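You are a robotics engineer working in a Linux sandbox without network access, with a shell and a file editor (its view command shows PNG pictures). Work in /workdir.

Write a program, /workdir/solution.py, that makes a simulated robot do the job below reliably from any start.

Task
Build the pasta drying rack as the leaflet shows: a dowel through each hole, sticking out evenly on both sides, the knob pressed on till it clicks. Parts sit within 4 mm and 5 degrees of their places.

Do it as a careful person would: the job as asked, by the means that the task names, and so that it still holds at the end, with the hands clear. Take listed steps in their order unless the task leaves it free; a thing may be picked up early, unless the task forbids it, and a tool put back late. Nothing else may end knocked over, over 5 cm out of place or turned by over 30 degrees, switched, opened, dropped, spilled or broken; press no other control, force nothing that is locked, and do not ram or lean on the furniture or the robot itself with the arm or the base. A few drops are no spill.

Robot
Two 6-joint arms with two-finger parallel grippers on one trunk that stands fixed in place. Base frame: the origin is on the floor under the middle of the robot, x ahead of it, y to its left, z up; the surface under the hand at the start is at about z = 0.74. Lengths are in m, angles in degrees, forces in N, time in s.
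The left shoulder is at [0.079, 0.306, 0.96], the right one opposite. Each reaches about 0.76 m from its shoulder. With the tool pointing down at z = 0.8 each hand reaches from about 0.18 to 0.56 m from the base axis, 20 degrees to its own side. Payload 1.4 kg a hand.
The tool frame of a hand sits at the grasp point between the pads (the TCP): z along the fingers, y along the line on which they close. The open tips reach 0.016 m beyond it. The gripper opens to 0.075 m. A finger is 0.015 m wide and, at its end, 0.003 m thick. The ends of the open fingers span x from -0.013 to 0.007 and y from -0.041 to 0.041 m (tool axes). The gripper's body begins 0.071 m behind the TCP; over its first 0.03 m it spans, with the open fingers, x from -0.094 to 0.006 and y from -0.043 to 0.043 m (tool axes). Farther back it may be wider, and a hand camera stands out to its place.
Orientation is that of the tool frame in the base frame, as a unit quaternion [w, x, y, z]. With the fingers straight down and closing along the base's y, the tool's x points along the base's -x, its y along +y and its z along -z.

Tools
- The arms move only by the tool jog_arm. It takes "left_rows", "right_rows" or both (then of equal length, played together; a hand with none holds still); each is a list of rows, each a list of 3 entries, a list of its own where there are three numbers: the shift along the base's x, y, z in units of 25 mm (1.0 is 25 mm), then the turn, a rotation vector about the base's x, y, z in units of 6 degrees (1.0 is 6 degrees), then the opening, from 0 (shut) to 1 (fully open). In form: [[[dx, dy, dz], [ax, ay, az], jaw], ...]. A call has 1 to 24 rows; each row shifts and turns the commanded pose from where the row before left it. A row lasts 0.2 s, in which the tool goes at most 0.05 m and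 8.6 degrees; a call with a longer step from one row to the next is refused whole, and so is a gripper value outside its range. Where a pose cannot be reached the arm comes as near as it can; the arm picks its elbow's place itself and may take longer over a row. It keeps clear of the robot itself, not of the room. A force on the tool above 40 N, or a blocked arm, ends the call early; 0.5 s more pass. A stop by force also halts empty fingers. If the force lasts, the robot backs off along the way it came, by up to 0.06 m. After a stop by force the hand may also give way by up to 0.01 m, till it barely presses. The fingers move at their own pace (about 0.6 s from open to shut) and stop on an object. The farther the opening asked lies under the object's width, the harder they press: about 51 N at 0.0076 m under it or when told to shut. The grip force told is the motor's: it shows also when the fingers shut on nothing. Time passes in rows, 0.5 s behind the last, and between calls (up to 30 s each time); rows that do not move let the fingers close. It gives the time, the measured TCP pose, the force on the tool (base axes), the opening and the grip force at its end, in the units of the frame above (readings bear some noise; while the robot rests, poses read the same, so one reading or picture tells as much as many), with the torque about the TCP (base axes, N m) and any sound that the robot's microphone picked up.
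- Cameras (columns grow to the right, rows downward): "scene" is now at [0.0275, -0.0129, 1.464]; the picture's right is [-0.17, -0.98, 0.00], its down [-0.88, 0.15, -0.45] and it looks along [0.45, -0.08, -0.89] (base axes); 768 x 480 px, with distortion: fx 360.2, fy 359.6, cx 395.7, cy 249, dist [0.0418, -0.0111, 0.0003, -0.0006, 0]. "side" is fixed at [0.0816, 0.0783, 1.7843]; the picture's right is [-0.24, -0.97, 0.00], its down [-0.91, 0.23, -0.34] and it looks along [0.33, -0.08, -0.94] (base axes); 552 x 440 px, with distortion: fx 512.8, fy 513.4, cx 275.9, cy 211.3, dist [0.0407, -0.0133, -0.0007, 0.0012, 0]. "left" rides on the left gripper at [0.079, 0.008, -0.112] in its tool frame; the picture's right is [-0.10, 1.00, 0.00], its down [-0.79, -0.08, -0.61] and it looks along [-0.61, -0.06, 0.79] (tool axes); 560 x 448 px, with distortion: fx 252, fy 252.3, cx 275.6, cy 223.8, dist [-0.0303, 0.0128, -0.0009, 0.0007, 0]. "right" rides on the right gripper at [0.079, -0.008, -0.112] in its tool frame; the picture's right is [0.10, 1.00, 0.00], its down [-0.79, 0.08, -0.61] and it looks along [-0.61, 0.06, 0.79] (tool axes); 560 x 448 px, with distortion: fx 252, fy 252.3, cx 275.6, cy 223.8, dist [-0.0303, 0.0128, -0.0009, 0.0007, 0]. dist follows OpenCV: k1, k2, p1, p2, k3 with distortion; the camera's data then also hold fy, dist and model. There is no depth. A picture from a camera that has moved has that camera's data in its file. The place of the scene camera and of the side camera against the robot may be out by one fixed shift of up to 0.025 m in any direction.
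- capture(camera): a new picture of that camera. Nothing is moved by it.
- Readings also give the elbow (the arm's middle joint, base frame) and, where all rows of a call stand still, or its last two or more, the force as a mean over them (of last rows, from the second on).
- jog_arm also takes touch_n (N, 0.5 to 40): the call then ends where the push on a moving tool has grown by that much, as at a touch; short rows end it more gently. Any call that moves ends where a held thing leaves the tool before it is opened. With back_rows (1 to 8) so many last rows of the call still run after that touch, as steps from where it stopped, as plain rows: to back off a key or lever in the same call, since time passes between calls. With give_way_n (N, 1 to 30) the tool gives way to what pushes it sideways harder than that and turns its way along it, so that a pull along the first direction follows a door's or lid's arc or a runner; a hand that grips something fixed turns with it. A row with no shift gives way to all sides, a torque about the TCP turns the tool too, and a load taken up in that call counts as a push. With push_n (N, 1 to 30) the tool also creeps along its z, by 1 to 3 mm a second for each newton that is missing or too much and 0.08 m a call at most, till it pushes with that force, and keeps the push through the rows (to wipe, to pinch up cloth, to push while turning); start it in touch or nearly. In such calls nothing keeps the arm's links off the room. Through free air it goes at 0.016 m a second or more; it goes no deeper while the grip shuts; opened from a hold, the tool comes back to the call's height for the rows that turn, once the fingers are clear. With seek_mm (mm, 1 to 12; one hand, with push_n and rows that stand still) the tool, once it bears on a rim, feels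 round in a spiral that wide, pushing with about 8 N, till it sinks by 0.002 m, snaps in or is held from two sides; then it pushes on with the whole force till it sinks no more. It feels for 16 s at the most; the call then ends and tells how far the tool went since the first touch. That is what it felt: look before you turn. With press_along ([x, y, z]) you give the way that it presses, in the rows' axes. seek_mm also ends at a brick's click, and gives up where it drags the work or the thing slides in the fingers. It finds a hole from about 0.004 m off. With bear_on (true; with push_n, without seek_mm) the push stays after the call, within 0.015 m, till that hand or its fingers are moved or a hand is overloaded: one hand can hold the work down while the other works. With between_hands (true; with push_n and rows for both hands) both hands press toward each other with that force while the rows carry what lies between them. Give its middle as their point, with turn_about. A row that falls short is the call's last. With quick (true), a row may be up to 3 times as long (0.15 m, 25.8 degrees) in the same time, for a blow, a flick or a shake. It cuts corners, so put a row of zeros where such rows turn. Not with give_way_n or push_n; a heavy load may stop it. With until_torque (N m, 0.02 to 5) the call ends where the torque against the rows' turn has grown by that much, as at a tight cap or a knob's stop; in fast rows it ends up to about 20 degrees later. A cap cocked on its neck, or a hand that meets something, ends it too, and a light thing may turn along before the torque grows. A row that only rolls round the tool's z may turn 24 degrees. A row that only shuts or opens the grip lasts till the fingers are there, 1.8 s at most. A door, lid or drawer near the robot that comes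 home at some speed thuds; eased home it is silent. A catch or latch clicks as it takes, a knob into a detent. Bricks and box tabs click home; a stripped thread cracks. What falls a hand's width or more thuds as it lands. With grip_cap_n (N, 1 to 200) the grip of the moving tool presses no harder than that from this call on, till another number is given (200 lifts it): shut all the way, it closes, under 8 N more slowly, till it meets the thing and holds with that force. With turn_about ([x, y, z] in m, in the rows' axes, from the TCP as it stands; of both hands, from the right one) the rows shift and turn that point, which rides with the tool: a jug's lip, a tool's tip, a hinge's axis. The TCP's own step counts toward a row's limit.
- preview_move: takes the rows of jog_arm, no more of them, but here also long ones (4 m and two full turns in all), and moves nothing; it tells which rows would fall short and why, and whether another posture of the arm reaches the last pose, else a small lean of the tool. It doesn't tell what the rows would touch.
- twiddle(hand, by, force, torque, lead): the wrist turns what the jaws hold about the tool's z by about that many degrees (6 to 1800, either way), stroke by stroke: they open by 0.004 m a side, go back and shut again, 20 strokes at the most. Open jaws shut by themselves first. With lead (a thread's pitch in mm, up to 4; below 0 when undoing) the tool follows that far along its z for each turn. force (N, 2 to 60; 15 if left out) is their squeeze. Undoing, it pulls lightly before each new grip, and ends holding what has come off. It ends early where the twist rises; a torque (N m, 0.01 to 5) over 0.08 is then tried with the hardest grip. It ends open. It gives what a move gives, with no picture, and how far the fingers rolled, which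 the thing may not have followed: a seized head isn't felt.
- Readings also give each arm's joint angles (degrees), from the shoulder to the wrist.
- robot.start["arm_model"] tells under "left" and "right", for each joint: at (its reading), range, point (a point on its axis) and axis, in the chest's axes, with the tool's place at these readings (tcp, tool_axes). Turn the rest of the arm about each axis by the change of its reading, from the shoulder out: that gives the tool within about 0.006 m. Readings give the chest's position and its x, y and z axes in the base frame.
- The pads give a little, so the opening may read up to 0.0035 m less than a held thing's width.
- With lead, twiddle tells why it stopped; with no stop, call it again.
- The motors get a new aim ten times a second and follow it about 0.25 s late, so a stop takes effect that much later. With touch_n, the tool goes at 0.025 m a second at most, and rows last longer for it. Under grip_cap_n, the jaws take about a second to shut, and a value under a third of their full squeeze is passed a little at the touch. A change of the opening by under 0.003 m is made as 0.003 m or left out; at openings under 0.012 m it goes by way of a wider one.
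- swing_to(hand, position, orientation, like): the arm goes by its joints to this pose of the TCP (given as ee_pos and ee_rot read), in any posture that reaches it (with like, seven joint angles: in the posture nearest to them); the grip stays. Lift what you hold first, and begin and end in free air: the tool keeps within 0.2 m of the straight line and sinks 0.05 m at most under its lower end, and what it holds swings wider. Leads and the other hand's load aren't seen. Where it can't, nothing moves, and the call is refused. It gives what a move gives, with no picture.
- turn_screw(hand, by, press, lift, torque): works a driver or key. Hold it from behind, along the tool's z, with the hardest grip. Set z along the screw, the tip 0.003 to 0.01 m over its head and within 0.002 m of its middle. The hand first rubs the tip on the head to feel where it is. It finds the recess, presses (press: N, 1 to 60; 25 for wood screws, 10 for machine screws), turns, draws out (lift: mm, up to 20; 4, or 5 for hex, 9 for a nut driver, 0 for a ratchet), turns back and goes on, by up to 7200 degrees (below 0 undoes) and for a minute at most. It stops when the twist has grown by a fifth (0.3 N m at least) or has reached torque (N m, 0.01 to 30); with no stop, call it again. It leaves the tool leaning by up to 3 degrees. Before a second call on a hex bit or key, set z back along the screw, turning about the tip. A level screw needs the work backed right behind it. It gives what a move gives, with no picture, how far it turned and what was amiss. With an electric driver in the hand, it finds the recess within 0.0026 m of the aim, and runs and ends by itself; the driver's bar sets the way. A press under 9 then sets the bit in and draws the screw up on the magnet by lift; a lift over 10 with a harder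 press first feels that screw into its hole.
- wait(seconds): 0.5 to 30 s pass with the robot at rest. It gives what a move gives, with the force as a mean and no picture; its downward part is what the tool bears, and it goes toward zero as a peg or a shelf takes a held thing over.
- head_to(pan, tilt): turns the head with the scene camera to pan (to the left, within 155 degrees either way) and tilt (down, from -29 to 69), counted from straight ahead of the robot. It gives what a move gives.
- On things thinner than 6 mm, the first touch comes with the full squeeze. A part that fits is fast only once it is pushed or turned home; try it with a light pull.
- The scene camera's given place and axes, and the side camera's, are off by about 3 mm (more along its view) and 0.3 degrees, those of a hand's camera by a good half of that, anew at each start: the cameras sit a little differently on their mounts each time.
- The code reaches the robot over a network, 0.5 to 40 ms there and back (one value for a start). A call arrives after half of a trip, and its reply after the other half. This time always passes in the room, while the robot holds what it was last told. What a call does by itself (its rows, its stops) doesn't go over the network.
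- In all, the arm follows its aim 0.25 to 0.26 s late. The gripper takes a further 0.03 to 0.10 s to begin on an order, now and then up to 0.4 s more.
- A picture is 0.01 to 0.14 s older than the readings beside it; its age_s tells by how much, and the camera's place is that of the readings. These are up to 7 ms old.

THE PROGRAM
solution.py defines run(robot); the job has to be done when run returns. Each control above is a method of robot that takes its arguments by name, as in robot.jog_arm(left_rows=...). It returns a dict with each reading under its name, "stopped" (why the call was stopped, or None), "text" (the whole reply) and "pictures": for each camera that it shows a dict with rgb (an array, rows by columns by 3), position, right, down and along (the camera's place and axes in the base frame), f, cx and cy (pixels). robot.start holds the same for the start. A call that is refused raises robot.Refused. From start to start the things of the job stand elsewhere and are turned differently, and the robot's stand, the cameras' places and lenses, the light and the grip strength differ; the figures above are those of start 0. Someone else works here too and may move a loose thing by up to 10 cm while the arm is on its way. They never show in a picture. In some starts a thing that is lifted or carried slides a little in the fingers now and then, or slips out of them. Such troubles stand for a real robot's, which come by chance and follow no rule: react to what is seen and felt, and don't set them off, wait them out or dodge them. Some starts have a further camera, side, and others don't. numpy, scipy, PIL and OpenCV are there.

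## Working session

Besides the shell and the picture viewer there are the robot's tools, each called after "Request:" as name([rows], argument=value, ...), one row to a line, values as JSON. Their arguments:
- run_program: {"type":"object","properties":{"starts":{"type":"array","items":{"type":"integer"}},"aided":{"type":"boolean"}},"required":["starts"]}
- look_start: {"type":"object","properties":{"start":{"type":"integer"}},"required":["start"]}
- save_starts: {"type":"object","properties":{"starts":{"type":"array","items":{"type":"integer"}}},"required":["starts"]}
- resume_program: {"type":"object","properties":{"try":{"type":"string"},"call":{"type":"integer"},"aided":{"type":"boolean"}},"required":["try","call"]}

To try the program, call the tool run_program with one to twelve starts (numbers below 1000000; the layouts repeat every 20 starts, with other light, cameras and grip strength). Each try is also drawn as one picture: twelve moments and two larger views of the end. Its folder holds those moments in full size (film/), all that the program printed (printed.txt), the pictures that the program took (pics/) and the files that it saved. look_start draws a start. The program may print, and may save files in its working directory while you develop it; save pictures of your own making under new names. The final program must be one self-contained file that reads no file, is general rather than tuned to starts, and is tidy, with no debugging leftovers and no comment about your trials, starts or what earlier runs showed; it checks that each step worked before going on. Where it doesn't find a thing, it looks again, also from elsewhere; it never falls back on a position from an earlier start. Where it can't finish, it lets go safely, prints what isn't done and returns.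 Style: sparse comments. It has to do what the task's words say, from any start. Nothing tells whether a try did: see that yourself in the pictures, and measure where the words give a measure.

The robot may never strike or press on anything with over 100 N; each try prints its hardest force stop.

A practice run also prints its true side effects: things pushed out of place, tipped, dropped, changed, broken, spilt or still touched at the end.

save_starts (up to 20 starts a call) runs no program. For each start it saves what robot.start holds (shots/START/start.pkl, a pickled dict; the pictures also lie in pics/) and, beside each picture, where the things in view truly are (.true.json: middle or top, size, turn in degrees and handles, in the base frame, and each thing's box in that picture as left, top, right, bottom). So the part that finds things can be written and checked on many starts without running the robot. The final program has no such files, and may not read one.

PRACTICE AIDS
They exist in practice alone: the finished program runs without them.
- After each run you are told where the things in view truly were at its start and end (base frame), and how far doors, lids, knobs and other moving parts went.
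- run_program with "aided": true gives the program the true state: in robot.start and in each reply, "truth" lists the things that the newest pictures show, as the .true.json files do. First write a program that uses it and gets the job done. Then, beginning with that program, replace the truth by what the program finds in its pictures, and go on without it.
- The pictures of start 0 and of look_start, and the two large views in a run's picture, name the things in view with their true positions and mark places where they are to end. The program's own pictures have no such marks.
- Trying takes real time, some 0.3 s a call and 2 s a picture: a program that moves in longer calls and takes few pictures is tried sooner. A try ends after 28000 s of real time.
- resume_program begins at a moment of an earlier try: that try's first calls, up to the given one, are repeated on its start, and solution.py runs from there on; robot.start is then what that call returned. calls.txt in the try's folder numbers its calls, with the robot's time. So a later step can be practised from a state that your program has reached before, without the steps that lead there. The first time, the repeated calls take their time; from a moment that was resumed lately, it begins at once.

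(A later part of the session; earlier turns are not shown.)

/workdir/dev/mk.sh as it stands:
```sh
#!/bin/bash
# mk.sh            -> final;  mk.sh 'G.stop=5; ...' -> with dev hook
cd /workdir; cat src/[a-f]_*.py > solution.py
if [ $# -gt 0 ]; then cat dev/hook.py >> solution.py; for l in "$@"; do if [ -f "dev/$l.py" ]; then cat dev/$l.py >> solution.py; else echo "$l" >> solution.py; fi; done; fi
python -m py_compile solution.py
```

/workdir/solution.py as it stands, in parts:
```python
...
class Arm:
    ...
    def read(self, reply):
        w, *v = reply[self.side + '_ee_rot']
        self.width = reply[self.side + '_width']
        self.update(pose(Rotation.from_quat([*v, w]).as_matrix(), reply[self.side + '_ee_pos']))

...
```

```bash
cd /workdir && sed -n 420,740p src/f_job.py
```

```text
        if now < 3:
            self.empty_hands()
            place = self.knob_place(self.foot.T)
            if place is not None and self.knob_comfort(self.foot.T, place) > max(now + 3, 0):
                self.move(self.knob, place)

    def set_post(self):
        if self.post.parent is self.foot:
            return
        if norm(self.foot.place - self.spot) > 0.02 or self.plan([self.post], self.foot, SEATED).comfort <= 0:
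            self.place_foot()
        plan = self.fetch([self.post], self.foot, SEATED)
        arm, bodies = plan.arm, [self.post, self.foot]
        self.enter(plan, self.foot, [(-0.003, 0), (0, 0.07)])
        try:
            for _ in range(4):
                arm.shift(-0.008 * Z, 0.003)
                self.jostle()
                self.slacken(self.post, 0.5, 0.3)
                self.confirm([arm.other], bodies)
                if gap(self.post.world, self.foot.world @ plan.seat)[2] < 0.0015:
                    break
            else:
                raise Trouble('the post sticks in the foot')
        except Trouble:
            if arm.load:
                arm.shift(0.06 * Z, 0.008)
            raise
        arm.shift(gap(arm.told, arm.aim)[2] * Z)
        self.release(arm, self.foot)
        self.post.T = plan.seat
        self.belief.forget(self.post, spread([0.5, 0.5, 0.3], 1))
        self.confirm([arm.other], bodies)

    def offset(self, k):
        """The move that would leave the dowel in hole k sticking out evenly."""
        axis = self.post.world[:3, :3] @ hole_axis(k)
        return axis * ((apply(self.post.world, HOLES[k] * Z) - self.holes[k].place) @ axis)

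    def steer(self, arm, k, way, short, dip):
        """The hand's move that brings the dowel this near the middle of the upright post, on a dipping line."""
        T, centre = arm.load.world, apply(self.foot.world, self.post.T[:3, 3] + HOLES[k] * Z)
        way = unit(way - rad(dip) * Z)
        R = rot(np.cross(T[:3, 0], way) * np.sign(T[:3, 0] @ way)) @ T[:3, :3]
        lean = (apply(self.post.world, HOLES[k] * Z) - centre) @ way
        lean *= 1 if dip else -0.5  # drawing the post back upright also takes up the arm's play
        return arm.error(pose(R, centre + way * (lean - short)) @ inv(arm.load.T))

    def slide(self, arm, k):
        """Move the held dowel to the middle, watching whether it runs through the post or takes the rack along."""
        dowel, spot, last, lag, tight = self.holes[k], self.foot.place, 0 * X, 0, False
        bodies = [dowel, self.post, self.foot]

        def allow(step):
            self.jostle()
            self.belief.loosen(self.foot, spread([200 * step, 0, 0], 0, np.c_[way, np.cross(Z, way), Z]))
            self.slacken(dowel, 0.3, 0.15)
            self.belief.pin(dowel, self.post, apply(self.post.world, HOLES[k] * Z), 0.0005)

        for _ in range(25):
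            before = self.offset(k)
            way, step = unit(before * [1, 1, 0]), min(norm(before), 0.011 if tight else 0.02)
            if norm(before) < (0.001 if before @ last > 0 else 0.0017):
                return arm.shift(self.steer(arm, k, way, 0, 0), 0.002)
            if way @ last <= 0:
                arm.shift(self.steer(arm, k, way, norm(before), DIP), 0.004, 0)
                lag = 0
            move, last = self.steer(arm, k, way, norm(before) - step, DIP)[:3], way
            if tight:
                arm.twist(move)
            else:
                arm.shift(move, 0.005)
            allow(step)
            astray = self.observe([self.picture(arm.other)], bodies)
            lag += step - (before - self.offset(k)) @ way
            if astray or lag > 0.011:
                arm.twist(0 * X)
                allow(step)
                self.confirm([arm.other], bodies)
                if norm(self.foot.place - spot) > 0.035:
                    break
                tight, last = True, 0 * X
        raise Trouble(f'dowel {k + 1} sticks in its hole')

    def regrip(self, k):
        """Take hold of the dowel in hole k near one of its ends, if possible the longer one."""
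        dowel, how, d = self.holes[k], HANDLING[DOWEL], self.offset(k)
        if dowel.world[:3, 0] @ d < 0:
            dowel.T = dowel.T @ spin(Z, 180)
        grasps = (how.turns[:, None, None] @ spin(X, np.arange(0, 360, 15))[:, None] @ how.grasps).reshape(-1, 4, 4)
        T = shift(np.outer([0, 0.5, 1], d)) @ (dowel.world @ grasps)[:, None]
        T = np.concatenate([T, T[:, ::2] @ shift(-HOVER * Z)], 1)
        comfort = np.array([arm.comfort(T, arm.obstacles([dowel]), how.opening) for arm in self.arms])
        a, g = np.unravel_index((comfort + 3 * T[:, 0, 2, 2] ** 2 + 3 * (grasps[:, 0, 3] < 0) - 99 * (comfort < 0)).argmax(), comfort.shape)
        if comfort[a, g] < 0:
            raise Trouble(f'dowel {k + 1} cannot be reached')
        self.grasp(self.arms[a], dowel, lambda: dowel.world @ grasps[g], -T[g, 0, :3, 2])
        return self.arms[a], T[g]

    def measure(self, cameras, dowels):
        """Look where these threaded dowels lie in their holes."""
        for dowel in dowels:
            self.unsettle(dowel, 2)
        self.confirm(cameras, [self.foot] + self.rack, dowels)

    def measure_row(self, row):
        """Look squarely at the dowels of one direction, from two places."""
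        axis, middle = self.post.world[:3, :3] @ hole_axis(row), apply(self.post.world, HOLES[row::2].mean() * Z)
        points = middle + np.array([a * axis + b * Z for a, b in ((0, 0), (-0.145, 0.07), (0.145, 0.07), (-0.145, -0.07), (0.145, -0.07))])
        self.empty_hands()
        last = -Z
        for _ in range(2):
            options = []
            for arm in self.arms:
                Q, eyes = arm.viewpoints(points, 0.25, 0.36)
                sides = unit(eyes - middle)
                worth = -2 * abs(sides @ axis) - 4 * (sides[:, 2] - 0.45) ** 2 - 2 * norm(eyes - middle, axis=1)
                options.append((arm, Q, worth + 1.5 * np.minimum(norm(sides - last, axis=1), 0.4)))
            arm, Q, worth = max(options, key=lambda option: option[2].max(initial=-9))
            arm.other.park()
            arm.visit(Q, worth)
            last = unit(arm.eye.place - middle)
            self.jostle()
            self.measure([arm], [d for d in self.holes[row::2] if d])

    def centre(self, k, arm, poses=None):
        """Slide the held dowel to the middle of hole k and let go; with poses, first bring up a camera clear of them."""
        dowel, way = self.holes[k], unit(self.offset(k))
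        try:
            if poses is not None:
                mouth = apply(self.post.world, HOLES[k] * Z) - POST_HALF * way
                next(self.watch(arm, mouth + [way * a + Z * b for a, b in DOWEL_SIGHTS[::2]], way, poses))
                self.confirm([arm.other], [dowel, self.post, self.foot])
            self.slide(arm, k)
        finally:
            inside = norm((dowel.place - self.post.place) @ way) < DOWEL_HALF - 0.005
            if inside and arm.load:
                self.release(arm, self.post)
            elif inside:
                self.missing.remove(dowel)
                self.holes[k], dowel.parent, dowel.T = dowel, self.post, inv(self.post.world) @ dowel.world
                self.belief.forget(dowel, spread([12, 1, 1], 1, dowel.T[:3, :3]))
            elif arm.load:
                self.holes[k] = None
                arm.twist(-0.04 * way)
        self.measure([arm.other, None], [dowel])

    def thread(self, k, within):
        if self.holes[k] is None:
            self.clear_knob()
            plan = self.fetch(self.spare_dowels(), self.post, threaded(k), self.first.other if k % 2 else self.first)
            self.enter(plan, self.post, DOWEL_SIGHTS)
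            self.holes[k] = plan.body
            self.centre(k, plan.arm)
        for _ in range(3):
            if norm(self.offset(k)) > within:
                self.measure_row(k % 2)
            if norm(self.offset(k)) <= within:
                return
            self.centre(k, *self.regrip(k))
            within = max(within, self.even)
        raise Trouble(f'dowel {k + 1} is not in the middle')

    def uneven(self):
        return [k for k, dowel in enumerate(self.holes) if dowel is None or norm(self.offset(k)) > self.even]

    def even_out(self):
        """Measure all dowels and set right those that have shifted."""
        for _ in range(4):
            self.measure_row(0)
            self.measure_row(1)
            shifted = self.uneven()
            if not shifted:
                return
            self.even = min(1.08 * self.even, EVEN_ENOUGH)
            for k in shifted:
                self.thread(k, 0.75 * self.even)
        raise Trouble('the dowels keep shifting')

    def knob_lean(self):
        """Look from several sides how the loose knob lies."""
        knob, at, misfit, novelty = self.knob, self.knob.place, 0, 1
        points = at + 0.025 * np.array([X, Y, -X, -Y])
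        arm, Q, eyes = max(((arm, *arm.viewpoints(points, 0.13, 0.22)) for arm in self.arms), key=lambda option: len(option[1]))
        knob.T, sides = shift(at), unit(eyes - at)
        hidden = sum(b.shape.hides(apply(inv(b.world), at), apply(inv(b.world), eyes), 0.008) for b in self.things if b is not knob)
        arm.other.park()
        for _ in range(4):
            k = arm.visit(Q, novelty - 0.3 * hidden - 3 * norm(eyes - at, axis=1))
            novelty = np.minimum(novelty, norm(sides - sides[k], axis=1))
            self.confirm([arm], [knob])
            misfit = misfit + knob_misfit(self.picture(arm), knob, KNOB_LEANS[..., 2], self.things)
        return KNOB_LEANS[misfit.argmin()]

    def turn_knob(self, lean):
        """Put the toppled knob down with the hand leaning another way: upright, or lying so that it can be stood up next."""
        knob, R = self.knob, KNOB_HANDS[:, :3, :3]
        places = np.concatenate([shift([knob.place]), self.rng.permutation(self.free_places(self.foot.T, 0.025))[:60]])
        T = shift(np.outer([0, HOVER], Z)) @ (places @ KNOB_HANDS[:, None])[:, :, None]
        obstacles = Obstacles([b for b in self.standing if b is not knob] + self.fixtures + self.rests)
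        ease = np.array([arm.comfort(T, obstacles, HANDLING[KNOB].opening) for arm in self.arms])  # by arm, hand pose and place
        risk = 60 / np.clip(ease, 0.01, 15)

        def outcomes(top):
            """Where the top points and how far it leans, by the hand's pose in taking and in putting down."""
            after = np.einsum('gi,hji->ghj', top @ R, R)
            return after, deg(np.arccos(np.clip(after[..., 2], -1, 1)))

        def prospect(top):
            held = np.minimum(ease.max(2)[:, None], 20 - outcomes(top)[1]).max(2)
            return np.clip(np.minimum(ease, held[..., None]).max((0, 1)), -10, 10)

        puts = [np.full(len(places), 30), *map(prospect, KNOB_LIES)] - 2 * risk[:, :, None]
        after, leans = outcomes(lean[:, 2])
        lies = (leans > 20) * (1 + (after @ KNOB_LIES.T).argmax(2))
        scores = puts.max(3)[:, np.arange(len(R)), lies] - risk[:, :, :1] - 0.5 * abs(leans - 70 * (lies > 0))
        a, take, put = np.unravel_index(scores.argmax(), scores.shape)
        if scores.max() < -150:
            raise Trouble('the toppled knob cannot be reached')
        knob.T = pose(lean, knob.place)
        self.pick(Plan(ease[a, take, 0], self.arms[a], knob, np.eye(4), pose(lean.T) @ KNOB_HANDS[take], None))
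        self.put_down(self.arms[a], places[puts[a, put, lies[take, put]].argmax()] @ pose(R[put] @ R[take].T @ lean))

    def right_knob(self):
        for _ in range(6):
            self.require([self.knob])
            self.empty_hands()
            lean = self.knob_lean()
            if lean[2, 2] > 0.9:
                self.knob_upset = False
                return self.clear_knob()
            self.turn_knob(lean)
        raise Trouble('the knob will not stand upright')

    def press_knob(self):
        if self.clicked:
            return
        if self.knob_upset:
            self.right_knob()
        plan = self.fetch([self.knob], self.post, CAPPED)
        if self.knob_upset:
            raise Trouble('the knob has shifted and may have toppled')
        arm, self.sounds, self.knob_upset = plan.arm, [], True  # any further try begins with a look at the knob
        self.enter(plan, self.post, [(0.007, 0), (0.05, 0)])
        steady = arm.told
        try:
            for _ in range(14):
                if any(word in ''.join(self.sounds) for word in ('snap', 'click')):
                    self.clicked = True
                    break
                arm.bear(-3 * Z, steady)
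        finally:
            arm.shift(gap(arm.told, arm.aim), 0.008)
            if arm.load and not self.clicked:
                arm.shift(0.03 * Z, 0.006)
        if not self.clicked:
            raise Trouble('the knob did not click')
        self.release(arm, self.post)

    def attempt(self, step, *arguments):
        for tries_left in range(4, -1, -1):
            try:
                return step(*arguments)
            except Trouble as trouble:
                if not tries_left:
                    raise
                print(f'Trying again because {trouble}.')
            self.recover()

    def recover(self):
        for _ in range(3):
            with suppress(Trouble):
                self.call('wait', seconds=1.5)
                with suppress(Slipped):
                    self.feel()
                for arm in self.arms:
                    try:
                        arm.park()
                    except Trouble:
                        arm.back_off()
                self.survey()
            if self.foot in self.things and self.post in self.things:
                break
        self.require([self.foot, self.post])

    def build(self):
        self.attempt(self.get_ready)
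        self.attempt(self.survey)
        self.attempt(self.calibrate)
        self.attempt(self.furnish)
        self.attempt(self.draw_post_near)
        self.attempt(self.place_foot)
        self.attempt(self.set_post)
        for k in range(len(HOLES)):
            self.attempt(self.thread, k, 0.005)
        self.attempt(self.even_out)
        self.attempt(self.press_knob)
        self.attempt(self.even_out)
        self.attempt(self.get_ready)

    def give_up(self, trouble):
        for step in (self.empty_hands, self.empty_hands, self.get_ready):
            with suppress(Trouble):
                step()
        undone = ['the post is not in the foot'] * (self.post.parent is not self.foot)
        undone += [f'dowel {k + 1} is uneven' if self.holes[k] else f'hole {k + 1} has no dowel' for k in self.uneven()]
        undone += ['the knob is not on'] * (self.knob.parent is not self.post)
        undone += [f'the {arm.side} hand found no safe place to let go' for arm in self.arms if arm.load]
        print(f'Stopped because {trouble}. Not done: {"; ".join(undone) or "the last check"}.')


def run(robot):
    job = Job(robot)
    try:
        job.build()
    except (Trouble, np.linalg.LinAlgError) as trouble:
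        job.give_up(trouble)
```

```bash
cd /workdir && cat src/e_rig.py
```

```text
# ---------------------------------------------------------------- the robot and what it knows of the table

Handling = namedtuple('Handling', 'name grasps turns opening width way tip depth')


def grasps_from_above(places, tilts, depth, yaws=(0,)):
    return np.array([shift(place) @ spin(Z, yaw) @ spin(Y, -tilt) @ pose(DOWN) @ shift([0.003, 0, -depth])
                     for place in places for yaw in yaws for tilt in tilts])


POST_GRASPS = grasps_from_above(np.outer([0.098, 0.118, 0.146, 0.166], X), range(-25, 6, 5), 0.002)
HANDLING = {
    FOOT: Handling('foot', grasps_from_above([[0, (FOOT_HALF[1] + MORTISE_HALF[1]) / 2, 0.023]], range(-20, 21, 10), 0.009, (0, 180)),
                   spin(Z, [0, 180]), 0.067, FOOT_HALF[1] - MORTISE_HALF[1], -Z, np.zeros(3), 0.0),
    POST: Handling('post', np.concatenate([spin(Z, roll) @ pose(LYING.T) @ POST_GRASPS for roll in (0, 90, 180, 270)]),
                   spin(Z, [0]), 0.055, 2 * POST_HALF, -Z, np.zeros(3), TENON),
    DOWEL: Handling('dowel', grasps_from_above([-0.112 * X], range(-40, 41, 10), 0.004, (0, 180)),
                    spin(Z, [0, 180]), 0.03, 2 * DOWEL_RADIUS, X, DOWEL_HALF * X, DOWEL_HALF + POST_HALF),
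    KNOB: Handling('knob', grasps_from_above([0 * X], (0, 10, 20, 25, 30, 35, 40, 45), 0.005),
                   spin(Z, np.arange(0, 360, 15)), 0.055, 2 * KNOB_RADIUS, -Z, -KNOB_RADIUS * Z, PIN)}


def fixture(lo, hi, T=np.eye(4)):
    shape = Shape()
    shape.solids = [(np.array(lo, float), np.array(hi, float), 0.0)]
    return Body(T, shape=shape)


def doubtful(found, least=0.45):
    return [b for b, (hits, in_sight) in found.items() if in_sight >= 10 and hits < (least - 0.2 * (b.shape is KNOB)) * in_sight]


class Rig:
    def __init__(self, robot):
        self.robot, self.belief, self.rng = robot, Belief(), np.random.default_rng(0)
        self.parts = [self.belief.forget(Body(np.eye(4), None, shape), spread(0, 0))
                      for shape in [FOOT, POST, KNOB] + [DOWEL] * len(HOLES)]
        self.foot, self.post, self.knob, *self.dowels = self.parts
        self.missing, self.untouched, self.holes = list(self.parts), set(self.parts), [None] * len(HOLES)
        self.fixtures = [fixture([-1, -2, 0], [2, 2, TABLE]), fixture([-0.3, -0.43, 0.795], [0.158, 0.43, 0.862]),
                         fixture([-0.05, -0.04, 0.8], [0.05, 0.04, 1.5])]
        self.trunk = Obstacles(self.fixtures[1:])
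        self.gains = {name: white_balance(pic) for name, pic in robot.start['pictures'].items()}
        self.arms = [Arm(self, side, robot.start) for side in ('left', 'right')]
        self.scene_eye, self.sounds, self.knob_upset = None, [], False

    @property
    def things(self):
        """The parts whose places are known."""
        return [b for b in self.parts if not any(b is m or b.rides_on(m) for m in self.missing)]

    @property
    def rack(self):
        return [b for b in self.parts if b.rides_on(self.foot)]

    @property
    def standing(self):
        """What the arms must avoid: a rack that has shifted still stands near its old place."""
        return self.things + ([self.foot] + self.rack if self.rack and self.foot in self.missing else [])

    def lose(self, body):
        if body not in self.missing:
            self.missing.append(body)
        self.untouched.discard(body)
        self.knob_upset |= body is self.knob
        self.holes = [None if dowel is body else dowel for dowel in self.holes]
        body.T, body.parent = body.world, None

    def call(self, name, **arguments):
        try:
            reply = getattr(self.robot, name)(**arguments)
        except self.robot.Refused as refusal:
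            raise Trouble(f'{name} was refused: {refusal}')
        for arm in self.arms:
            arm.read(reply)
        self.sounds.append(str(reply.get('heard', '')))
        return reply

    def feel(self):
        for arm in self.arms:
            body = arm.load
            if body and arm.width < 0.6 * HANDLING[body.shape].width:
                self.lose(body)
                raise Slipped(f'the {HANDLING[body.shape].name} slipped out of the {arm.side} hand')

    def picture(self, arm=None):
        name = arm.side if arm else 'scene'
        pic = self.robot.capture(camera=name)['pictures'][name]
        if arm:
            arm.update(camera_pose(pic) @ inv(arm.mount))
        elif self.scene_eye is None:
            self.scene_eye = self.belief.forget(Body(camera_pose(pic)), spread(12, 0.35))
        beads = [carried(a.T, hand_beads(a.width)) if a is arm else a.bulk() for a in self.arms]
        return View(pic, arm.eye if arm else self.scene_eye, np.vstack(beads), self.gains[name])

    def slacken(self, body, mm, degrees, axes=None, pivot=0):
        """Allow for a body having slid and turned where it is held."""
        B = np.eye(6)
        B[:3, 3:] = -skew(body.T[:3, 3] - pivot)
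        self.belief.loosen(body, B @ spread(mm, degrees, axes) @ B.T)

    def jostle(self, much=1):
        """Allow for the rack having been touched."""
        self.belief.loosen(self.foot, much ** 2 * spread([1.2, 1.2, 0.05], [0.1, 0.1, 0.5]))
        if self.post.parent is self.foot:
            self.belief.loosen(self.post, spread(0.1, [0.8, 0.8, 0.4]))

    def unsettle(self, body, much=1):
        """Allow for a body having shifted in the ways that are open to it."""
        if body.parent is None:
            self.belief.loosen(body, much ** 2 * spread([2, 2, 0.1], [0.05, 0.05, 1]))
        elif body.parent is self.foot:
            self.jostle(1.5 * much)
        elif body.parent is self.post:
            tip = 2.8 if norm(body.T[:2, 3]) > 0.01 else 0.8  # a dowel that is off its middle tips in its hole
            self.slacken(body, [1.5 * much, 0.3, 0.3], [0, tip, tip], body.T[:3, :3], body.T[2, 3] * Z)
        else:
            self.slacken(body, much * np.array([2, 0.5, 2]), much * np.array([0.5, 1.5, 0.7]))

    def observe(self, views, bodies, sliding=()):
        """Learn from the views; gives the bodies that aren't where believed. The sliding ones may have moved lengthwise."""
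        belief, bodies = self.belief, [b for b in bodies if b in self.things]
        prior, found = belief.save(), belief.fit(views, bodies, self.things)
        for much, least in ((1, 0.75), (4, 0.45)):
            weak, first = doubtful(found, least), belief.save()
            if weak:
                belief.restore(prior)
                for body in weak:
                    self.unsettle(body, much)
                wider, again = belief.save(), belief.fit(views, bodies, self.things)
                if sum(again[b][0] - found[b][0] * (1.08 if b in weak else 1) for b in bodies) > 3:
                    prior, found = wider, again
                else:
                    belief.restore(first)
        astray = doubtful(found)
        long = [b for b in bodies if b.shape.spine and b not in astray and (b.parent is None or b in sliding)]
        slides = {b: overshoot(views, b, self.things) or b.parent is self.post and creep(views[0], b, self.things) for b in long}
        slid = {b: apply(b.T, d * b.shape.spine[0]) for b, d in slides.items() if d}
        if astray or slid:
            belief.restore(prior)
            for body, origin in slid.items():
                axis = body.shape.spine[0]
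                body.T = body.T @ shift(axis * (apply(inv(body.T), origin) @ axis))
                belief.loosen(body, spread(3 * axis, 0, body.T[:3, :3]))
            belief.fit(views, [b for b in bodies if b not in astray], self.things)
        return astray

    def choose(self, views, body, ways):
        """Try each way in which the body may lie and keep the best, if the views bear it out."""
        best, kept, bodies = -np.inf, None, [body] + [b for b in self.parts if b.rides_on(body)]
        for T in ways:
            with self.belief.supposing():
                body.T = T
                found = self.belief.fit(views, bodies, self.things)
                hits, in_sight = sum(found.values())
                if hits >= 4 and body not in doubtful(found) and 2 * hits - in_sight > best + 1:
                    best, kept = 2 * hits - in_sight, self.belief.save()
        if kept:
            self.belief.restore(kept)
        return kept is not None

    def find(self, view):
        for shape in HANDLING:
            wanted = [b for b in self.missing if b.shape is shape]
            if shape is FOOT and self.rack:
                tries, doubt = [shift(NEARBY) @ self.foot.T], spread([14, 14, 0.3], [0.1, 0.1, 7])
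            else:
                tries, doubt = guesses(view, shape, len(wanted) + 3, self.things), spread([6, 6, 0.6], [0.1, 0.1, 2])
            for ways in tries if wanted else []:
                body, saved = wanted[0], self.belief.save()
                body.T = ways[0]
                self.belief.forget(body, doubt if body in self.untouched or shape is FOOT else spread([7, 7, 6], 2))
                self.belief.tie(body, view.eye)
                self.missing.remove(body)
                if self.choose([view], body, ways):
                    wanted.remove(body)
                else:
                    self.missing.append(body)
                    self.belief.restore(saved)
                if not wanted:
                    break

    def look_around(self):
        """Views of the table: first from the head, then from the hands."""
        for arm in self.arms:
            arm.park()
        yield self.picture()
        for y in (0.05, -0.1, 0.25, -0.3, 0.0, -0.2):
            arm, spot = self.arms[y < 0], np.array([self.rng.uniform(0.3, 0.45), y, TABLE])
            if arm.load is None:
                Q, eyes = arm.viewpoints(spot, 0.36, 0.45)
                arm.visit(Q, unit(eyes - spot)[:, 2])
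                yield self.picture(arm)
                arm.park()

    def survey(self):
        """Check the parts that lie or stand on the table, and find those that are missing."""
        for view in self.look_around():
            loose = [b for b in self.things if b.parent is None]
            for body in loose:
                self.unsettle(body)
            for body in self.observe([view], loose):
                self.lose(body)
            self.find(view)
            if not self.missing:
                return
        raise Trouble('not found: ' + ', '.join(HANDLING[b.shape].name for b in self.missing))

    def calibrate(self):
        """Learn each arm's joint offsets from unlike views of the parts."""
        for arm in self.arms:
            arm.other.park()
            seen = []
            for _ in range(4):
                large = [b for b in (self.foot, self.post) if b in self.things]
                if len(large) < 2:
                    raise Trouble('a part was moved')
                Q, eyes = arm.viewpoints([self.foot.place, apply(self.post.world, 0.14 * Z)], 0.27, 0.36)
                room = np.minimum(arm.obstacles().distance(arm.beads(Q)), headroom(arm.beads(Q)))
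                novelty = np.min([norm(Q - q, axis=1) for q in seen] or [Q[:, 0] * 0], 0)
                seen.append(Q[arm.visit(Q, np.minimum(novelty, 1.3) + unit(eyes - self.foot.place)[:, 2]
                                        + np.minimum(room, 0.06) * 30)])
                view = self.picture(arm)
                for body in self.observe([view], large + [self.knob] if len(seen) == 1 else self.things):
                    if body in large:
                        self.lose(body)

    def furnish(self):
        """Fence off the leaflet, the dowel rests and whatever stands beside the parts."""
        for arm in self.arms:
            arm.park()
        view = self.picture()
        self.observe([view], self.things)
        P = np.vstack([carried(b.world, b.shape.beads) for b in self.things])
        self.area = P[:, :2].min(0), P[:, :2].max(0)
        (_, right), (far, left) = self.area
        score, T = find_leaflet(view)
        if score < 0.15 or T[0, 3] < far - 0.045:
            T = shift([far + 0.01, 0, TABLE])
        self.fixtures += [fixture([0, -0.5, -0.1], [0.1, 0.9, 0.31], T @ spin(Y, LEAFLET_LEAN)),
                          fixture([0, left + 0.085, 0], [1, 1, 0.83]), fixture([0, -1, 0], [1, right - 0.085, 0.83])]
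        self.rests = [fixture([-long, -wide, -0.02], [long, wide, -0.003], d.world @ shift(at * X))
                      for d in self.dowels for at, long, wide in ((-0.083, 0.017, 0.02), (0.083, 0.017, 0.02), (0, 0.083, 0.004))]
```

```bash
cd /workdir && cat src/d_arm.py
```

```text
# ---------------------------------------------------------------- arms

OPENING = 0.075
PARKED = rad([-50, -10, 115, 60, 90, 0])
LEVERS = np.array([0.45, 0.45, 0.4, 0.25, 0.2, 0.15])
STIFFNESS = np.array([330, 330, 450, 13, 13, 13])
FINGER = np.array([[-0.003, 0.002, 0.006, 0.009], [-0.006, 0.002, -0.008, 0.012], [-0.014, 0.004, -0.026, 0.017],
                   [-0.012, 0.010, -0.048, 0.018], [-0.04, 0.008, -0.05, 0.018], [-0.012, 0.014, -0.068, 0.02],
                   [-0.046, 0.014, -0.068, 0.02], [-0.078, 0.012, -0.068, 0.02]])
FINGERTIPS = [0, 1, len(FINGER), len(FINGER) + 1]
PALM = np.array([[x, y, -0.082, 0.022] for x in (-0.015, -0.073) for y in (-0.033, 0, 0.033)]
                + [[-0.044, 0, z, 0.034] for z in (-0.11, -0.145, -0.185)])
STALK = np.array([[x, 0, -0.125, 0.011] for x in (0.0, 0.02, 0.04, 0.06)] + [[0.085, 0, -0.12, 0.022]])
LINKS = [(4, 4, 0, 0.055), (3, 3, 0, 0.045), (2, 2, 0, 0.065), (1, 2, 0.7, 0.05),
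         (2, 3, 0.25, 0.048), (2, 3, 0.5, 0.048), (2, 3, 0.75, 0.048)]
SHOULDER = [(0, 0, 0, 0.052), (1, 1, 0, 0.05), (1, 2, 0.17, 0.045), (1, 2, 0.35, 0.045)]
UPPER_ARM = [(1, 2, s, 0.055) for s in np.arange(0, 1, 0.125)]


class Trouble(Exception):
    pass


class Slipped(Trouble):
    pass


def travel(a, b):
    return norm((a - b) * LEVERS, axis=-1)


def hand_beads(width):
    finger = FINGER + [0, width / 2, 0, 0]
    return np.vstack([finger, finger * [1, -1, 1, 1], PALM])


def carried(T, beads):
    P = apply(T, beads[:, :3])
    return np.concatenate([P, np.broadcast_to(beads[:, 3:], P.shape[:-1] + (1,))], -1)


def strung(P, links):
    """Spheres between the joints' points."""
    return np.stack([np.insert(P[..., a, :] * (1 - s) + P[..., b, :] * s, 3, r, -1) for a, b, s, r in links], -2)


def headroom(beads):
    """Height above whatever may lie on the table."""
    return (beads[..., 2] - beads[..., 3]).min(-1) - TABLE - 0.03


class Obstacles:
    """The solids of some bodies, and spheres."""

    def __init__(self, bodies, beads=()):
        solids = [(b.world, *s) for b in bodies for s in b.shape.solids]
        back = inv([T @ shift((lo + hi) / 2) for T, lo, hi, _ in solids]).astype(np.float32)
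        self.R, self.p = back[:, :3, :3].transpose(2, 1, 0).reshape(3, -1), back[:, :3, 3].T
        self.half = np.array([(hi - lo) / 2 for _, lo, hi, _ in solids], np.float32).T
        self.radius, self.beads = np.array([s[3] for s in solids], np.float32), np.array(beads, np.float32)

    def distance(self, beads):
        P = beads[..., :3].reshape(-1, 3).astype(np.float32)
        d = abs((P @ self.R).reshape(len(P), *self.p.shape) + self.p) - self.half
        out = np.maximum(d, 0)
        d = (np.sqrt((out * out).sum(1)) + np.minimum(d.max(1), 0) - self.radius).min(1)
        if len(self.beads):
            c = self.beads[:, :3]
            apart = np.sqrt(np.maximum((P * P).sum(1)[:, None] - 2 * P @ c.T + (c * c).sum(1), 0))
            d = np.minimum(d, (apart - self.beads[:, 3]).min(1) - 0.012)
        return (d.reshape(beads.shape[:-1]) - beads[..., 3]).min(-1)


class Arm:
    def __init__(self, rig, side, reply):
        self.rig, self.side, belief = rig, side, rig.belief
        self.chain = Chain(reply['arm_model'][side], reply['chest position'])
        self.flange = belief.forget(Flange(self.chain), np.diag(rad([0.9, 0.9, 0.9, 2.0, 2.0, 2.0]) ** 2))
        self.hand = belief.forget(Body(np.eye(4), self.flange), spread(0.9, 0.2))
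        self.told = None
        self.read(reply)
        self.mount = inv(self.told) @ camera_pose(reply['pictures'][side])
        self.eye = belief.forget(Body(self.mount.copy(), self.hand), spread(1.5, 0.2))
        self.aim, self.jaw, self.balks = self.told, self.width, []

    def read(self, reply):
        w, *v = reply[self.side + '_ee_rot']
        self.width = reply[self.side + '_width']
        self.update(pose(Rotation.from_quat([*v, w]).as_matrix(), reply[self.side + '_ee_pos']))

    def update(self, told):
        """Play and sag are learnt from pictures, but hold only near where they were seen."""
        if self.told is not None:
            d = gap(told, self.told)
            way = norm(d[:3]) + 0.2 * norm(d[3:])
            keep = np.exp(-way / 0.12) * (1 - 0.05 * ramp(way, 0.0005, 0.002))
            self.hand.T = nudge(np.eye(4), keep * gap(self.hand.T, np.eye(4)))
            self.rig.belief.fade(self.hand, keep, (1 - keep ** 2) * spread(0.9, 0.2))
        self.told = told
        self.flange.q = self.chain.inverse(told)
        self.flange.step(0.0)

    @property
    def T(self):
        return self.hand.world

    @property
    def q(self):
        return self.flange.q

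    @property
    def other(self):
        return self.rig.arms[self is self.rig.arms[0]]

    @property
    def load(self):
        return next((b for b in self.rig.parts if b.parent is self.hand), None)

    def joints(self, T):
        """The joint readings at which the hand truly has this pose."""
        return self.chain.inverse(T @ inv(self.hand.T)) - self.flange.offsets

    def error(self, T):
        return gap(self.chain.forward(self.joints(T))[0], self.told)

    def beads(self, q, width=None, loaded=True):
        """Spheres that fill the arm and what it holds."""
        T, P, _ = self.chain.forward(q + self.flange.offsets)
        own = [hand_beads(self.width if width is None else width), STALK]
        own += [carried(inv(self.T) @ b.world, b.shape.beads) for b in self.rig.things if loaded and b.rides_on(self.hand)]
        return np.concatenate([carried(T @ self.hand.T, np.vstack(own)), strung(P, LINKS)], -2)

    def bulk(self):
        """Spheres round the whole arm as it stands, without its load."""
        P = self.chain.forward(self.q + self.flange.offsets)[1]
        return np.vstack([self.beads(self.q, loaded=False), strung(P, UPPER_ARM)])

    def tuck(self, q, width):
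        """The room between the hand and the robot's own body, which the robot reckons from the readings."""
        T, P, _ = self.chain.forward(q)
        hand, shoulder = carried(T, np.vstack([hand_beads(width), STALK[-1:]])), strung(P, SHOULDER)[..., None, :]
        apart = norm(hand[..., None, :, :3] - shoulder[..., :3], axis=-1) - hand[..., None, :, 3] - shoulder[..., 3]
        return np.minimum(apart.min((-1, -2)), self.rig.trunk.distance(hand) - 0.005)

    def obstacles(self, skip=(), beads=()):
        return Obstacles([b for b in self.rig.standing + self.rig.fixtures if b not in skip and not b.rides_on(self.hand)], beads)

    def comfort(self, T, obstacles, width, loaded=False):
        """Degrees or millimetres to spare at the worst pose of each sequence; the fingertips may go close."""
        Q = self.joints(T)
        spare = self.chain.margin(Q).min(-1) - 4
        for q in self.balks:
            spare = np.minimum(spare, 1 + 250 * travel(Q, q).min(-1))
        good = spare > 0
        if good.any():
            beads = self.beads(Q[good], width, loaded)
            beads[..., FINGERTIPS, 3] -= 0.008
            room = np.minimum(obstacles.distance(beads), 2 * self.tuck(Q[good], width))
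            spare[good] = np.minimum(spare[good], 1000 * room.min(-1))
        return 30 * np.tanh(spare / 30)

    def rows(self, aims):
        steps = gap(np.array(aims), np.array([self.aim, *aims[:-1]]))
        jaw = min(self.jaw / OPENING, 1.0)
        return {self.side + '_rows': [[(d[:3] / 0.025).tolist(), (deg(d[3:]) / 6).tolist(), jaw] for d in steps]}

    def reaches(self, aims):
        with suppress(self.rig.robot.Refused):
            return 'fall short' not in self.rig.robot.preview_move(**self.rows(aims[::-(len(aims) // 24 + 1)][::-1]))['text']

    def play(self, aims, rest=2):
        """Send the arm through these commanded poses, one row each."""
        aims = list(aims) + [[self.aim, *aims][-1]] * rest
        for k in range(0, len(aims), 24):
            reply = self.rig.call('jog_arm', **self.rows(aims[k:k + 24]))
            stopped = reply['stopped'] or 'out of reach' in reply['text'] and 'out of reach'
            self.aim = self.told if stopped else aims[k:k + 24][-1]
            self.rig.feel()
            if stopped:
                self.balks.append(self.q)
                raise Trouble(f'the {self.side} arm was stopped: {stopped}')

    def shift(self, d, pace=0.02, rest=2):
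        d = np.r_[d, np.zeros(6 - len(d))]
        n = int(max(norm(d[:3]) / pace, norm(d[3:]) / min(6 * pace, rad(7)))) + 1
        self.play([nudge(self.aim, d * k / n) for k in range(1, n + 1)], rest)

    def line(self, T, pace=0.012):
        self.shift(self.error(T), pace)

    def settle(self, T, within=0.0012):
        self.line(T)
        for _ in range(3):
            d = self.error(T)
            if norm(d[:3]) > 0.009:
                raise Trouble(f'something is in the way of the {self.side} hand')
            if norm(d[:3]) > within or norm(d[3:]) > 6 * within:
                self.shift(d, rest=1)

    def twist(self, move):
        """Shift the held dowel while rolling it to and fro, which eases it through a tight hole."""
        def rolled(part, degrees):
            return shift(np.multiply.outer(part, move)) @ self.load.world @ spin(X, degrees) @ inv(self.load.T)

        angles, cycles = np.outer([-1, 1], [7, 12, 17, 22]), int(norm(move) / 0.012) + 1
        obstacles = self.obstacles(beads=self.other.bulk())
        free = self.comfort(rolled([0, 1], angles.reshape(-1, 1)), obstacles, self.width).reshape(2, -1) > 0
        left, right = np.maximum((abs(angles) * free.cumprod(1)).max(1), 4)
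        t = np.linspace(0, 1, 20 * cycles + 1)[1:]
        wave = np.interp(np.sin(2 * np.pi * cycles * t), [-1, 0, 1], [-left, 0, right])
        self.play(nudge(self.aim, self.error(rolled(t, wave))))

    def grip(self, width):
        self.jaw = width
        try:
            self.play([])
        except Slipped:
            raise
        except Trouble:
            self.play([])

    def bear(self, force, steady):
        """Add to the force on what the hand holds, by bending the soft joints, and keep it over the steady pose."""
        q = self.chain.inverse(self.aim) + force @ self.chain.jacobian(self.q)[:3] / STIFFNESS
        drift = gap(steady, self.told) * [1, 1, 0, 1, 1, 1]
        self.shift(gap(self.chain.forward(q)[0], self.aim) + 0.6 * drift, 0.004, 1)

    def route(self, goal, clearance):
        """Joint-space waypoints to the goal that keep clear of everything, or None."""
        obstacles, ends = self.obstacles(beads=self.other.bulk()), np.array([self.q, goal])

        def room(Q):
            width = max(self.width, self.jaw)
            beads = self.beads(Q, width)
            return np.stack([obstacles.distance(beads), headroom(beads), self.tuck(Q, width) + 0.005], -1)

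        def clear(Q):
            need = np.minimum(clearance, (at_ends - 0.002 + 0.12 * travel(Q[:, None], ends)[..., None]).min(1))
            return (room(Q) >= need).all(1)

        def free(a, b):
            return clear(np.linspace(a, b, int(travel(a, b) / 0.012) + 2)).all()

        at_ends = room(ends)
        if at_ends[1, 0] < min(at_ends[0, 0], -0.01) or self.chain.margin(goal) < 1:
            return None
        if free(*ends):
            return [goal]
        rng, first, last = self.rig.rng, [], []
        for scatter in (0.25, 0.5):
            T = self.chain.forward(ends)[0][rng.integers(2, size=300)]
            away = rng.normal(size=(300, 3)) * 0.15 * scatter + 0.05 * Z - T[:, :3, 2] * rng.uniform(0, 0.12, (300, 1))
            vias = ends[0] + rng.uniform(size=(500, 1)) * (goal - ends[0]) + rng.normal(size=(500, 6)) * scatter
            vias = np.vstack([self.chain.inverse(shift(away) @ T), vias + rad([0, -15, -5, 0, 0, 0])])
            vias = vias[self.chain.margin(vias) > 4]
            vias = vias[clear(vias)]
            vias = vias[np.argsort(travel(vias[:, None], ends).sum(1))]
            for via in np.vstack([vias[:80], vias[80::4]]):
                a, b = free(ends[0], via), free(via, goal)
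                if a and b:
                    return [via, goal]
                pairs = [(via, q) for q in last if a] + [(p, via) for p in first if b]
                for p, q in sorted(pairs, key=lambda pair: travel(*pair))[:6]:
                    if free(p, q):
                        return [p, q, goal]
                first, last = first + [via] * int(a), last + [via] * int(b)
        return None

    def trace(self, path):
        aims, start = [], self.chain.inverse(self.aim)
        for end in path:
            n, excess = 0, 2
            while excess > 1:
                n = max(n + 1, int(n * excess))
                leg = self.chain.forward(np.linspace(start, end, n + 1))[0]
                steps = gap(leg[1:], leg[:-1])
                excess = max(norm(steps[:, :3], axis=1).max() / 0.035, norm(steps[:, 3:], axis=1).max() / rad(8))
            aims, start = aims + list(leg[1:]) + [leg[-1]], end
        return aims

    def go(self, goal):
        """Move through free air to a pose or to joint angles."""
        goal = self.joints(goal) if goal.ndim == 2 else goal
        for clearance in (0.022, 0.04, 0.011):
            path = self.route(goal, clearance)
            if path and self.reaches(aims := self.trace(path)):
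                return self.play(aims)
        self.balks.append(goal)
        raise Trouble(f'there is no free way for the {self.side} arm')

    def park(self):
        if self.load is None and travel(self.q, PARKED) > 0.03:
            self.go(PARKED)

    def back_off(self):
        """Get clear of what is near, by the straight move that leaves most room."""
        ways = unit(np.array([Z, X + 0.6 * Z, -self.T[:3, 2], Z - self.T[:3, 2]]))
        moves = ways[:, None] * np.array([0.04, 0.02])[:, None]
        T = shift(moves.reshape(-1, 1, 3) * [[0.5], [1]]) @ self.T
        obstacles = self.obstacles(beads=self.other.bulk())
        ease = self.comfort(T.reshape(-1, 1, 4, 4), obstacles, self.width, True).reshape(-1, 2).sum(1)
        self.shift(moves.reshape(-1, 3)[np.argmax(ease + 3 * np.repeat(ways[:, 2], 2))])

    def viewpoints(self, points, near, far, sweep=(), count=9000):
        """Free postures in which this hand's camera sees all the points, and the camera's places in them."""
        rng, points = self.rig.rng, np.atleast_2d(points)
        toward = unit(rng.normal(size=(count, 3)) * [1, 1, 0.7] + 0.5 * unit(points[0] - self.chain.base) - 0.7 * Z)
        side = unit(np.cross(Z, toward))
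        R = np.stack([np.cross(side, toward), side, toward], -1) @ turn(Z, rng.normal(size=count) * 70)
        R = R @ turn(Y, rng.uniform(6, 50, count)) @ turn(X, rng.uniform(-25, 25, count))
        eyes = points.mean(0) - toward * rng.uniform(near, far, (count, 1))
        T = pose(R, eyes - R @ self.eye.T[:3, 3])
        Q, C = self.joints(T), apply(inv(T @ self.eye.T), points)
        keep = (self.chain.margin(Q) > 8) & (abs(C[..., :2]) < C[..., 2:] * [0.95, 0.78]).all((1, 2))
        Q, T, eyes, other = Q[keep], T[keep], eyes[keep], self.other.bulk()
        keep = (sight(self.eye.T[:3, 3], apply(inv(T), points), hand_beads(OPENING)) > 0.003).all(1)
        keep &= (sight(eyes, points, other) > 0).all(1)
        Q, eyes = Q[keep], eyes[keep]
        beads = self.beads(Q, OPENING)
        keep = (self.obstacles(beads=np.vstack([other, *sweep])).distance(beads) > 0.025) & (headroom(beads) > 0.01)
        keep &= self.tuck(Q, OPENING) > 0.01
        if keep.sum() < 25 and count < 30000:
            return self.viewpoints(points, near, 1.1 * far, sweep, 4 * count)
        return Q[keep], eyes[keep]

    def visit(self, Q, score):
        """Go to the best of these postures that can be got to."""
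        self.jaw = OPENING
        for k in np.argsort(-score)[:6]:
            try:
                self.go(Q[k])
                return k
            except Slipped:
                raise
            except Trouble:
                continue
        raise Trouble(f'the {self.side} camera has no place to look from')
```

```bash
cd /workdir && bash dev/mk.sh && md5sum solution.py && cp solution.py dev/final_084.py && rm -rf dev/src_084 && cp -r src dev/src_084 && (python -m pyflakes solution.py 2>&1 | head) ; grep -n "#" solution.py | head -60; grep -n "open(\|truth\|print(" solution.py; python - <<'E'
import ast,re,collections
src=open('/workdir/solution.py').read()
t=ast.parse(src)
names=set()
for n in ast.walk(t):
    if isinstance(n,(ast.FunctionDef,ast.ClassDef)): names.add(n.name)
for n in t.body:
    if isinstance(n,ast.Assign):
        for x in ast.walk(n):
            if isinstance(x,ast.Name) and isinstance(x.ctx,ast.Store): names.add(x.id)
    if isinstance(n,(ast.Import,ast.ImportFrom)):
        for a in n.names: names.add(a.asname or a.name)
c=collections.Counter(re.findall(r'\w+',src))
print('once:',[n for n in names if c[n]<2])
print('max line',max(map(len,src.splitlines())))
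E
```

```text
a5287fb1efcaf3f640dd6ad055e5a7a0  solution.py
python3.13: No module named pyflakes
14:# ---------------------------------------------------------------- poses and kinematics
134:# ---------------------------------------------------------------- parts and their edges
141:KNOB_PROFILE = np.array([[8.9, 13.2, 14.9, 15.7, 14.6, 10.2, 4], [-16, -7, -3, 2, 8, 14, 17]]) / 1000  # radii, heights
220:            out.append(rows[(z > -radius) & (n[:, 2] < 0.85)])  # the top shines white
268:# ---------------------------------------------------------------- fitting poses to pictures
415:        own[:, 3:] = np.maximum(own[:, 3:], own[:, :-3] * (self.colour == RED)[:, None])  # the knob's dark rim blurs to grey
666:# ---------------------------------------------------------------- finding parts on the table
762:# ---------------------------------------------------------------- arms
1101:# ---------------------------------------------------------------- the robot and what it knows of the table
1215:            tip = 2.8 if norm(body.T[:2, 3]) > 0.01 else 0.8  # a dowel that is off its middle tips in its hole
1346:# ---------------------------------------------------------------- the job
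1349:EVEN, EVEN_ENOUGH = 0.0022, 0.003  # how far off its middle a dowel may be, at first and after repeated corrections
1350:DIP = 1.6  # degrees; the loose post leans away from a push and would lock on a level dowel
1358:KNOB_LIES = turn(Z, np.arange(0, 360, 15)) @ turn(Y, 79) @ Z  # where its top points when it lies on its side
1380:    # Planning
1473:    # Moving parts
1699:    # The steps
1808:        lean *= 1 if dip else -0.5  # drawing the post back upright also takes up the arm's play
1963:        ease = np.array([arm.comfort(T, obstacles, HANDLING[KNOB].opening) for arm in self.arms])  # by arm, hand pose and place
2005:        arm, self.sounds, self.knob_upset = plan.arm, [], True  # any further try begins with a look at the knob
2029:                print(f'Trying again because {trouble}.')
2071:        print(f'Stopped because {trouble}. Not done: {"; ".join(undone) or "the last check"}.')
once: []
max line 140
```

Request:
run_program(starts=[80])

```text
start 80: the program ran to its end; ended at 1401 s after 1026 calls; force stops 0; side effects: none; picture: runs/084_start80/film.png
truly, at the start (base frame, m): rack foot middle [0.379, -0.183, 0.755], turned -179.0 degrees; rack post middle [0.394, -0.006, 0.754], turned -82.0 degrees; long dowel middle [0.431, 0.195, 0.757], turned -5.0 degrees; long dowel middle [0.427, 0.155, 0.757], turned -5.0 degrees; long dowel middle [0.377, -0.31, 0.757], turned -7.0 degrees; long dowel middle [0.372, -0.35, 0.757], turned -7.0 degrees; long dowel middle [0.424, 0.115, 0.757], turned -5.0 degrees; long dowel middle [0.421, 0.077, 0.757], turned -5.0 degrees; long dowel middle [0.367, -0.39, 0.757], turned -7.0 degrees; long dowel middle [0.362, -0.428, 0.757], turned -7.0 degrees; red knob middle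 [0.277, -0.078, 0.756], turned -175.0 degrees; short peppermint stick middle [0.32, 0.412, 0.769], turned -90.0 degrees; gingerbread man middle [0.295, 0.468, 0.778], turned -90.0 degrees; short peppermint stick middle [0.37, 0.412, 0.769], turned -90.0 degrees; fir tree cookie middle [0.345, 0.468, 0.779], turned -90.0 degrees; surfboard cookie middle [0.395, 0.468, 0.783], turned -90.0 degrees
truly, at the end (base frame, m): rack foot middle [0.49, -0.122, 0.755], turned -135.0 degrees; rack post middle [0.49, -0.122, 0.889], turned -135.0 degrees; long dowel middle [0.49, -0.122, 0.975], turned 45.0 degrees; long dowel middle [0.491, -0.121, 0.927], turned -135.0 degrees; long dowel middle [0.491, -0.122, 0.855], turned 136.0 degrees; long dowel middle [0.492, -0.123, 0.903], turned 135.0 degrees; long dowel middle [0.491, -0.121, 0.879], turned -135.0 degrees; long dowel middle [0.49, -0.122, 0.831], turned -135.0 degrees; long dowel middle [0.489, -0.121, 0.951], turned 135.0 degrees; long dowel middle [0.489, -0.121, 0.999], turned -45.0 degrees; red knob middle [0.49, -0.122, 1.036], turned 155.0 degrees; gingerbread man middle [0.295, 0.468, 0.778], turned -90.0 degrees; fir tree cookie middle [0.345, 0.468, 0.779], turned -90.0 degrees; short peppermint stick middle [0.32, 0.412, 0.769], turned -90.0 degrees; cookie rack middle [0.345, 0.45, 0.747], turned -90.0 degrees; surfboard cookie middle [0.395, 0.468, 0.783], turned -90.0 degrees
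Trying again because the dowels keep shifting.
```

View /workdir/runs/084_start80/film.png

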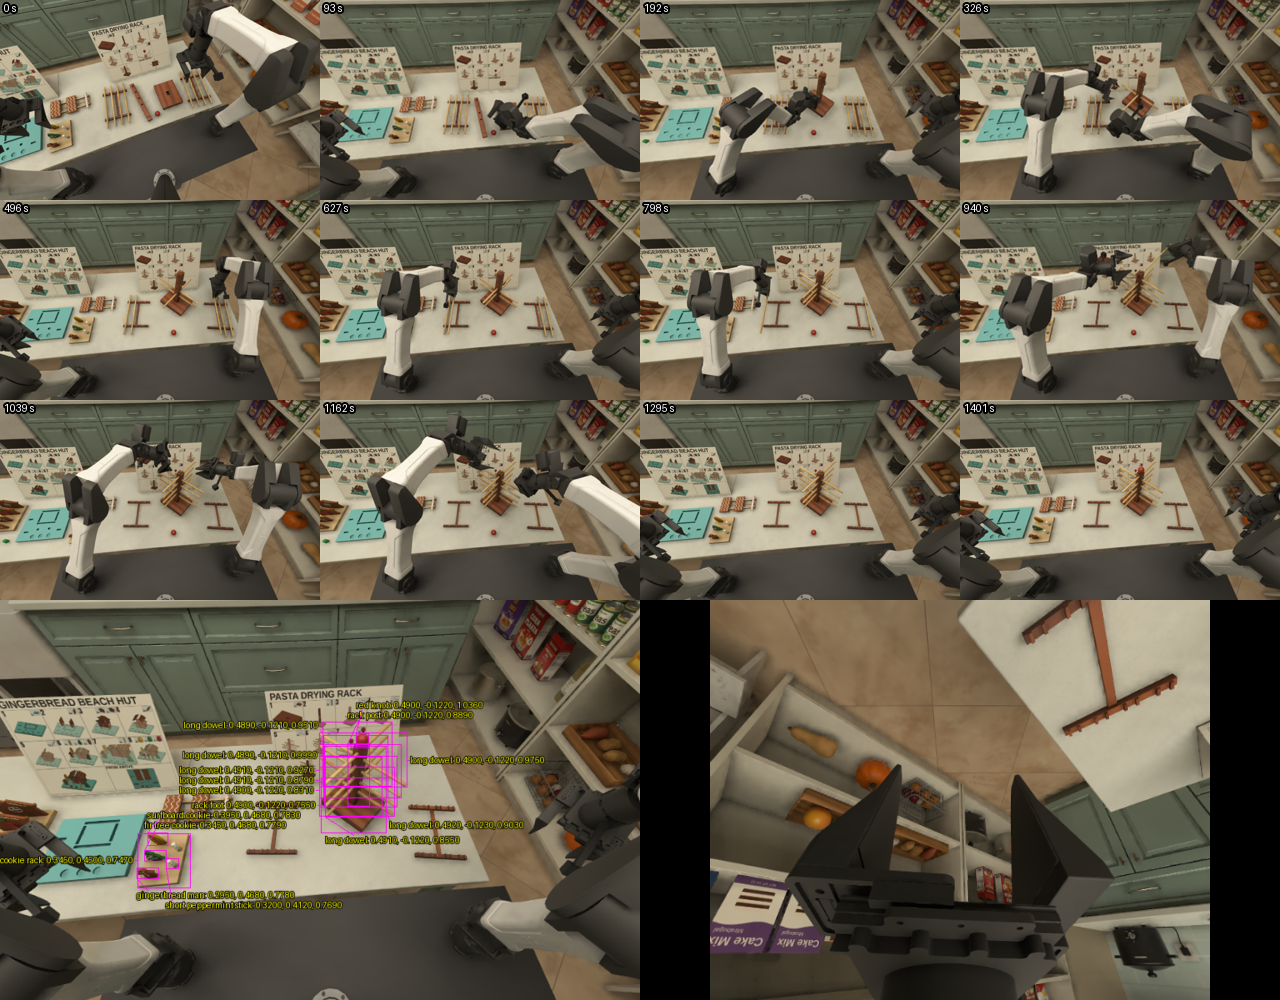

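```bash
cd /workdir && ls runs/084_start80 && ls runs/084_start80/pics | wc -l && head -5 runs/084_start80/calls.txt | cut -c1-300 && cat dev/scan.sh && cat dev/util.py && ls -d runs/07[1-4]* | head -30
```

```text
calls.txt
film
film.png
pics
printed.txt
solution.py
712
1 0.3 s preview_move
2 2.8 s jog_arm
3 2.8 s preview_move
4 5.5 s jog_arm
5 6.7 s head_to
#!/bin/bash
for d in /workdir/runs/$1*; do echo "== $(basename $d)"; grep -h "INJECT\|LIE\|TROUBLE\|REGRIP\|JAM\|twist\|TRUTH moved\|ASTRAY\|!!\|force\|slid \|put " $d/log.txt | grep -v "put off" | cut -c1-190; grep TRUE $d/log.txt | tail -1; done
import pickle, glob, json, time, sys
np.set_printoptions(precision=3,suppress=True,linewidth=170)
def overlay(v,bodies=None,scale=2):
    im=cv2.resize(np.clip(v.rgb,0,255).astype(np.uint8),None,fx=scale,fy=scale,interpolation=cv2.INTER_CUBIC)
    for b,o in v.found.items():
        uv=v.project(apply(b.world,o.points))
        for u,h,c in zip(uv,o.hit,o.covered):
            x,y=np.round((u+.5)*scale-.5).astype(int); im[max(y,0):y+2,max(x,0):x+2]=(0,255,0) if h else (0,120,255) if c else (255,0,255)
    return im
def sheet(ims,cols,name='v/a.png',labels=None):
    h=max(i.shape[0] for i in ims); w=max(i.shape[1] for i in ims); rows=(len(ims)+cols-1)//cols
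    W=np.zeros((rows*h,cols*w,3),np.uint8)
    for k,i in enumerate(ims):
        i=np.ascontiguousarray(i).copy()
        if labels: cv2.putText(i,str(labels[k]),(4,16),0,.5,(0,0,0),3); cv2.putText(i,str(labels[k]),(4,16),0,.5,(255,255,0),1)
        W[k//cols*h:k//cols*h+i.shape[0],k%cols*w:k%cols*w+i.shape[1]]=i
    cv2.imwrite(name,W[...,::-1])
def d6(d): return np.r_[d[:3]*1e3,deg(d[3:])].round(2)
runs/071_start50
runs/072_start51
runs/072_start52
runs/072_start53
runs/072_start54
runs/072_start55
runs/073_start56
runs/073_start57
runs/073_start58
runs/073_start59
runs/074_start60
runs/074_start61
runs/074_start62
runs/074_start63
runs/074_start64
runs/074_start65
runs/074_start66
runs/074_start67
runs/074_start68
runs/074_start69
```

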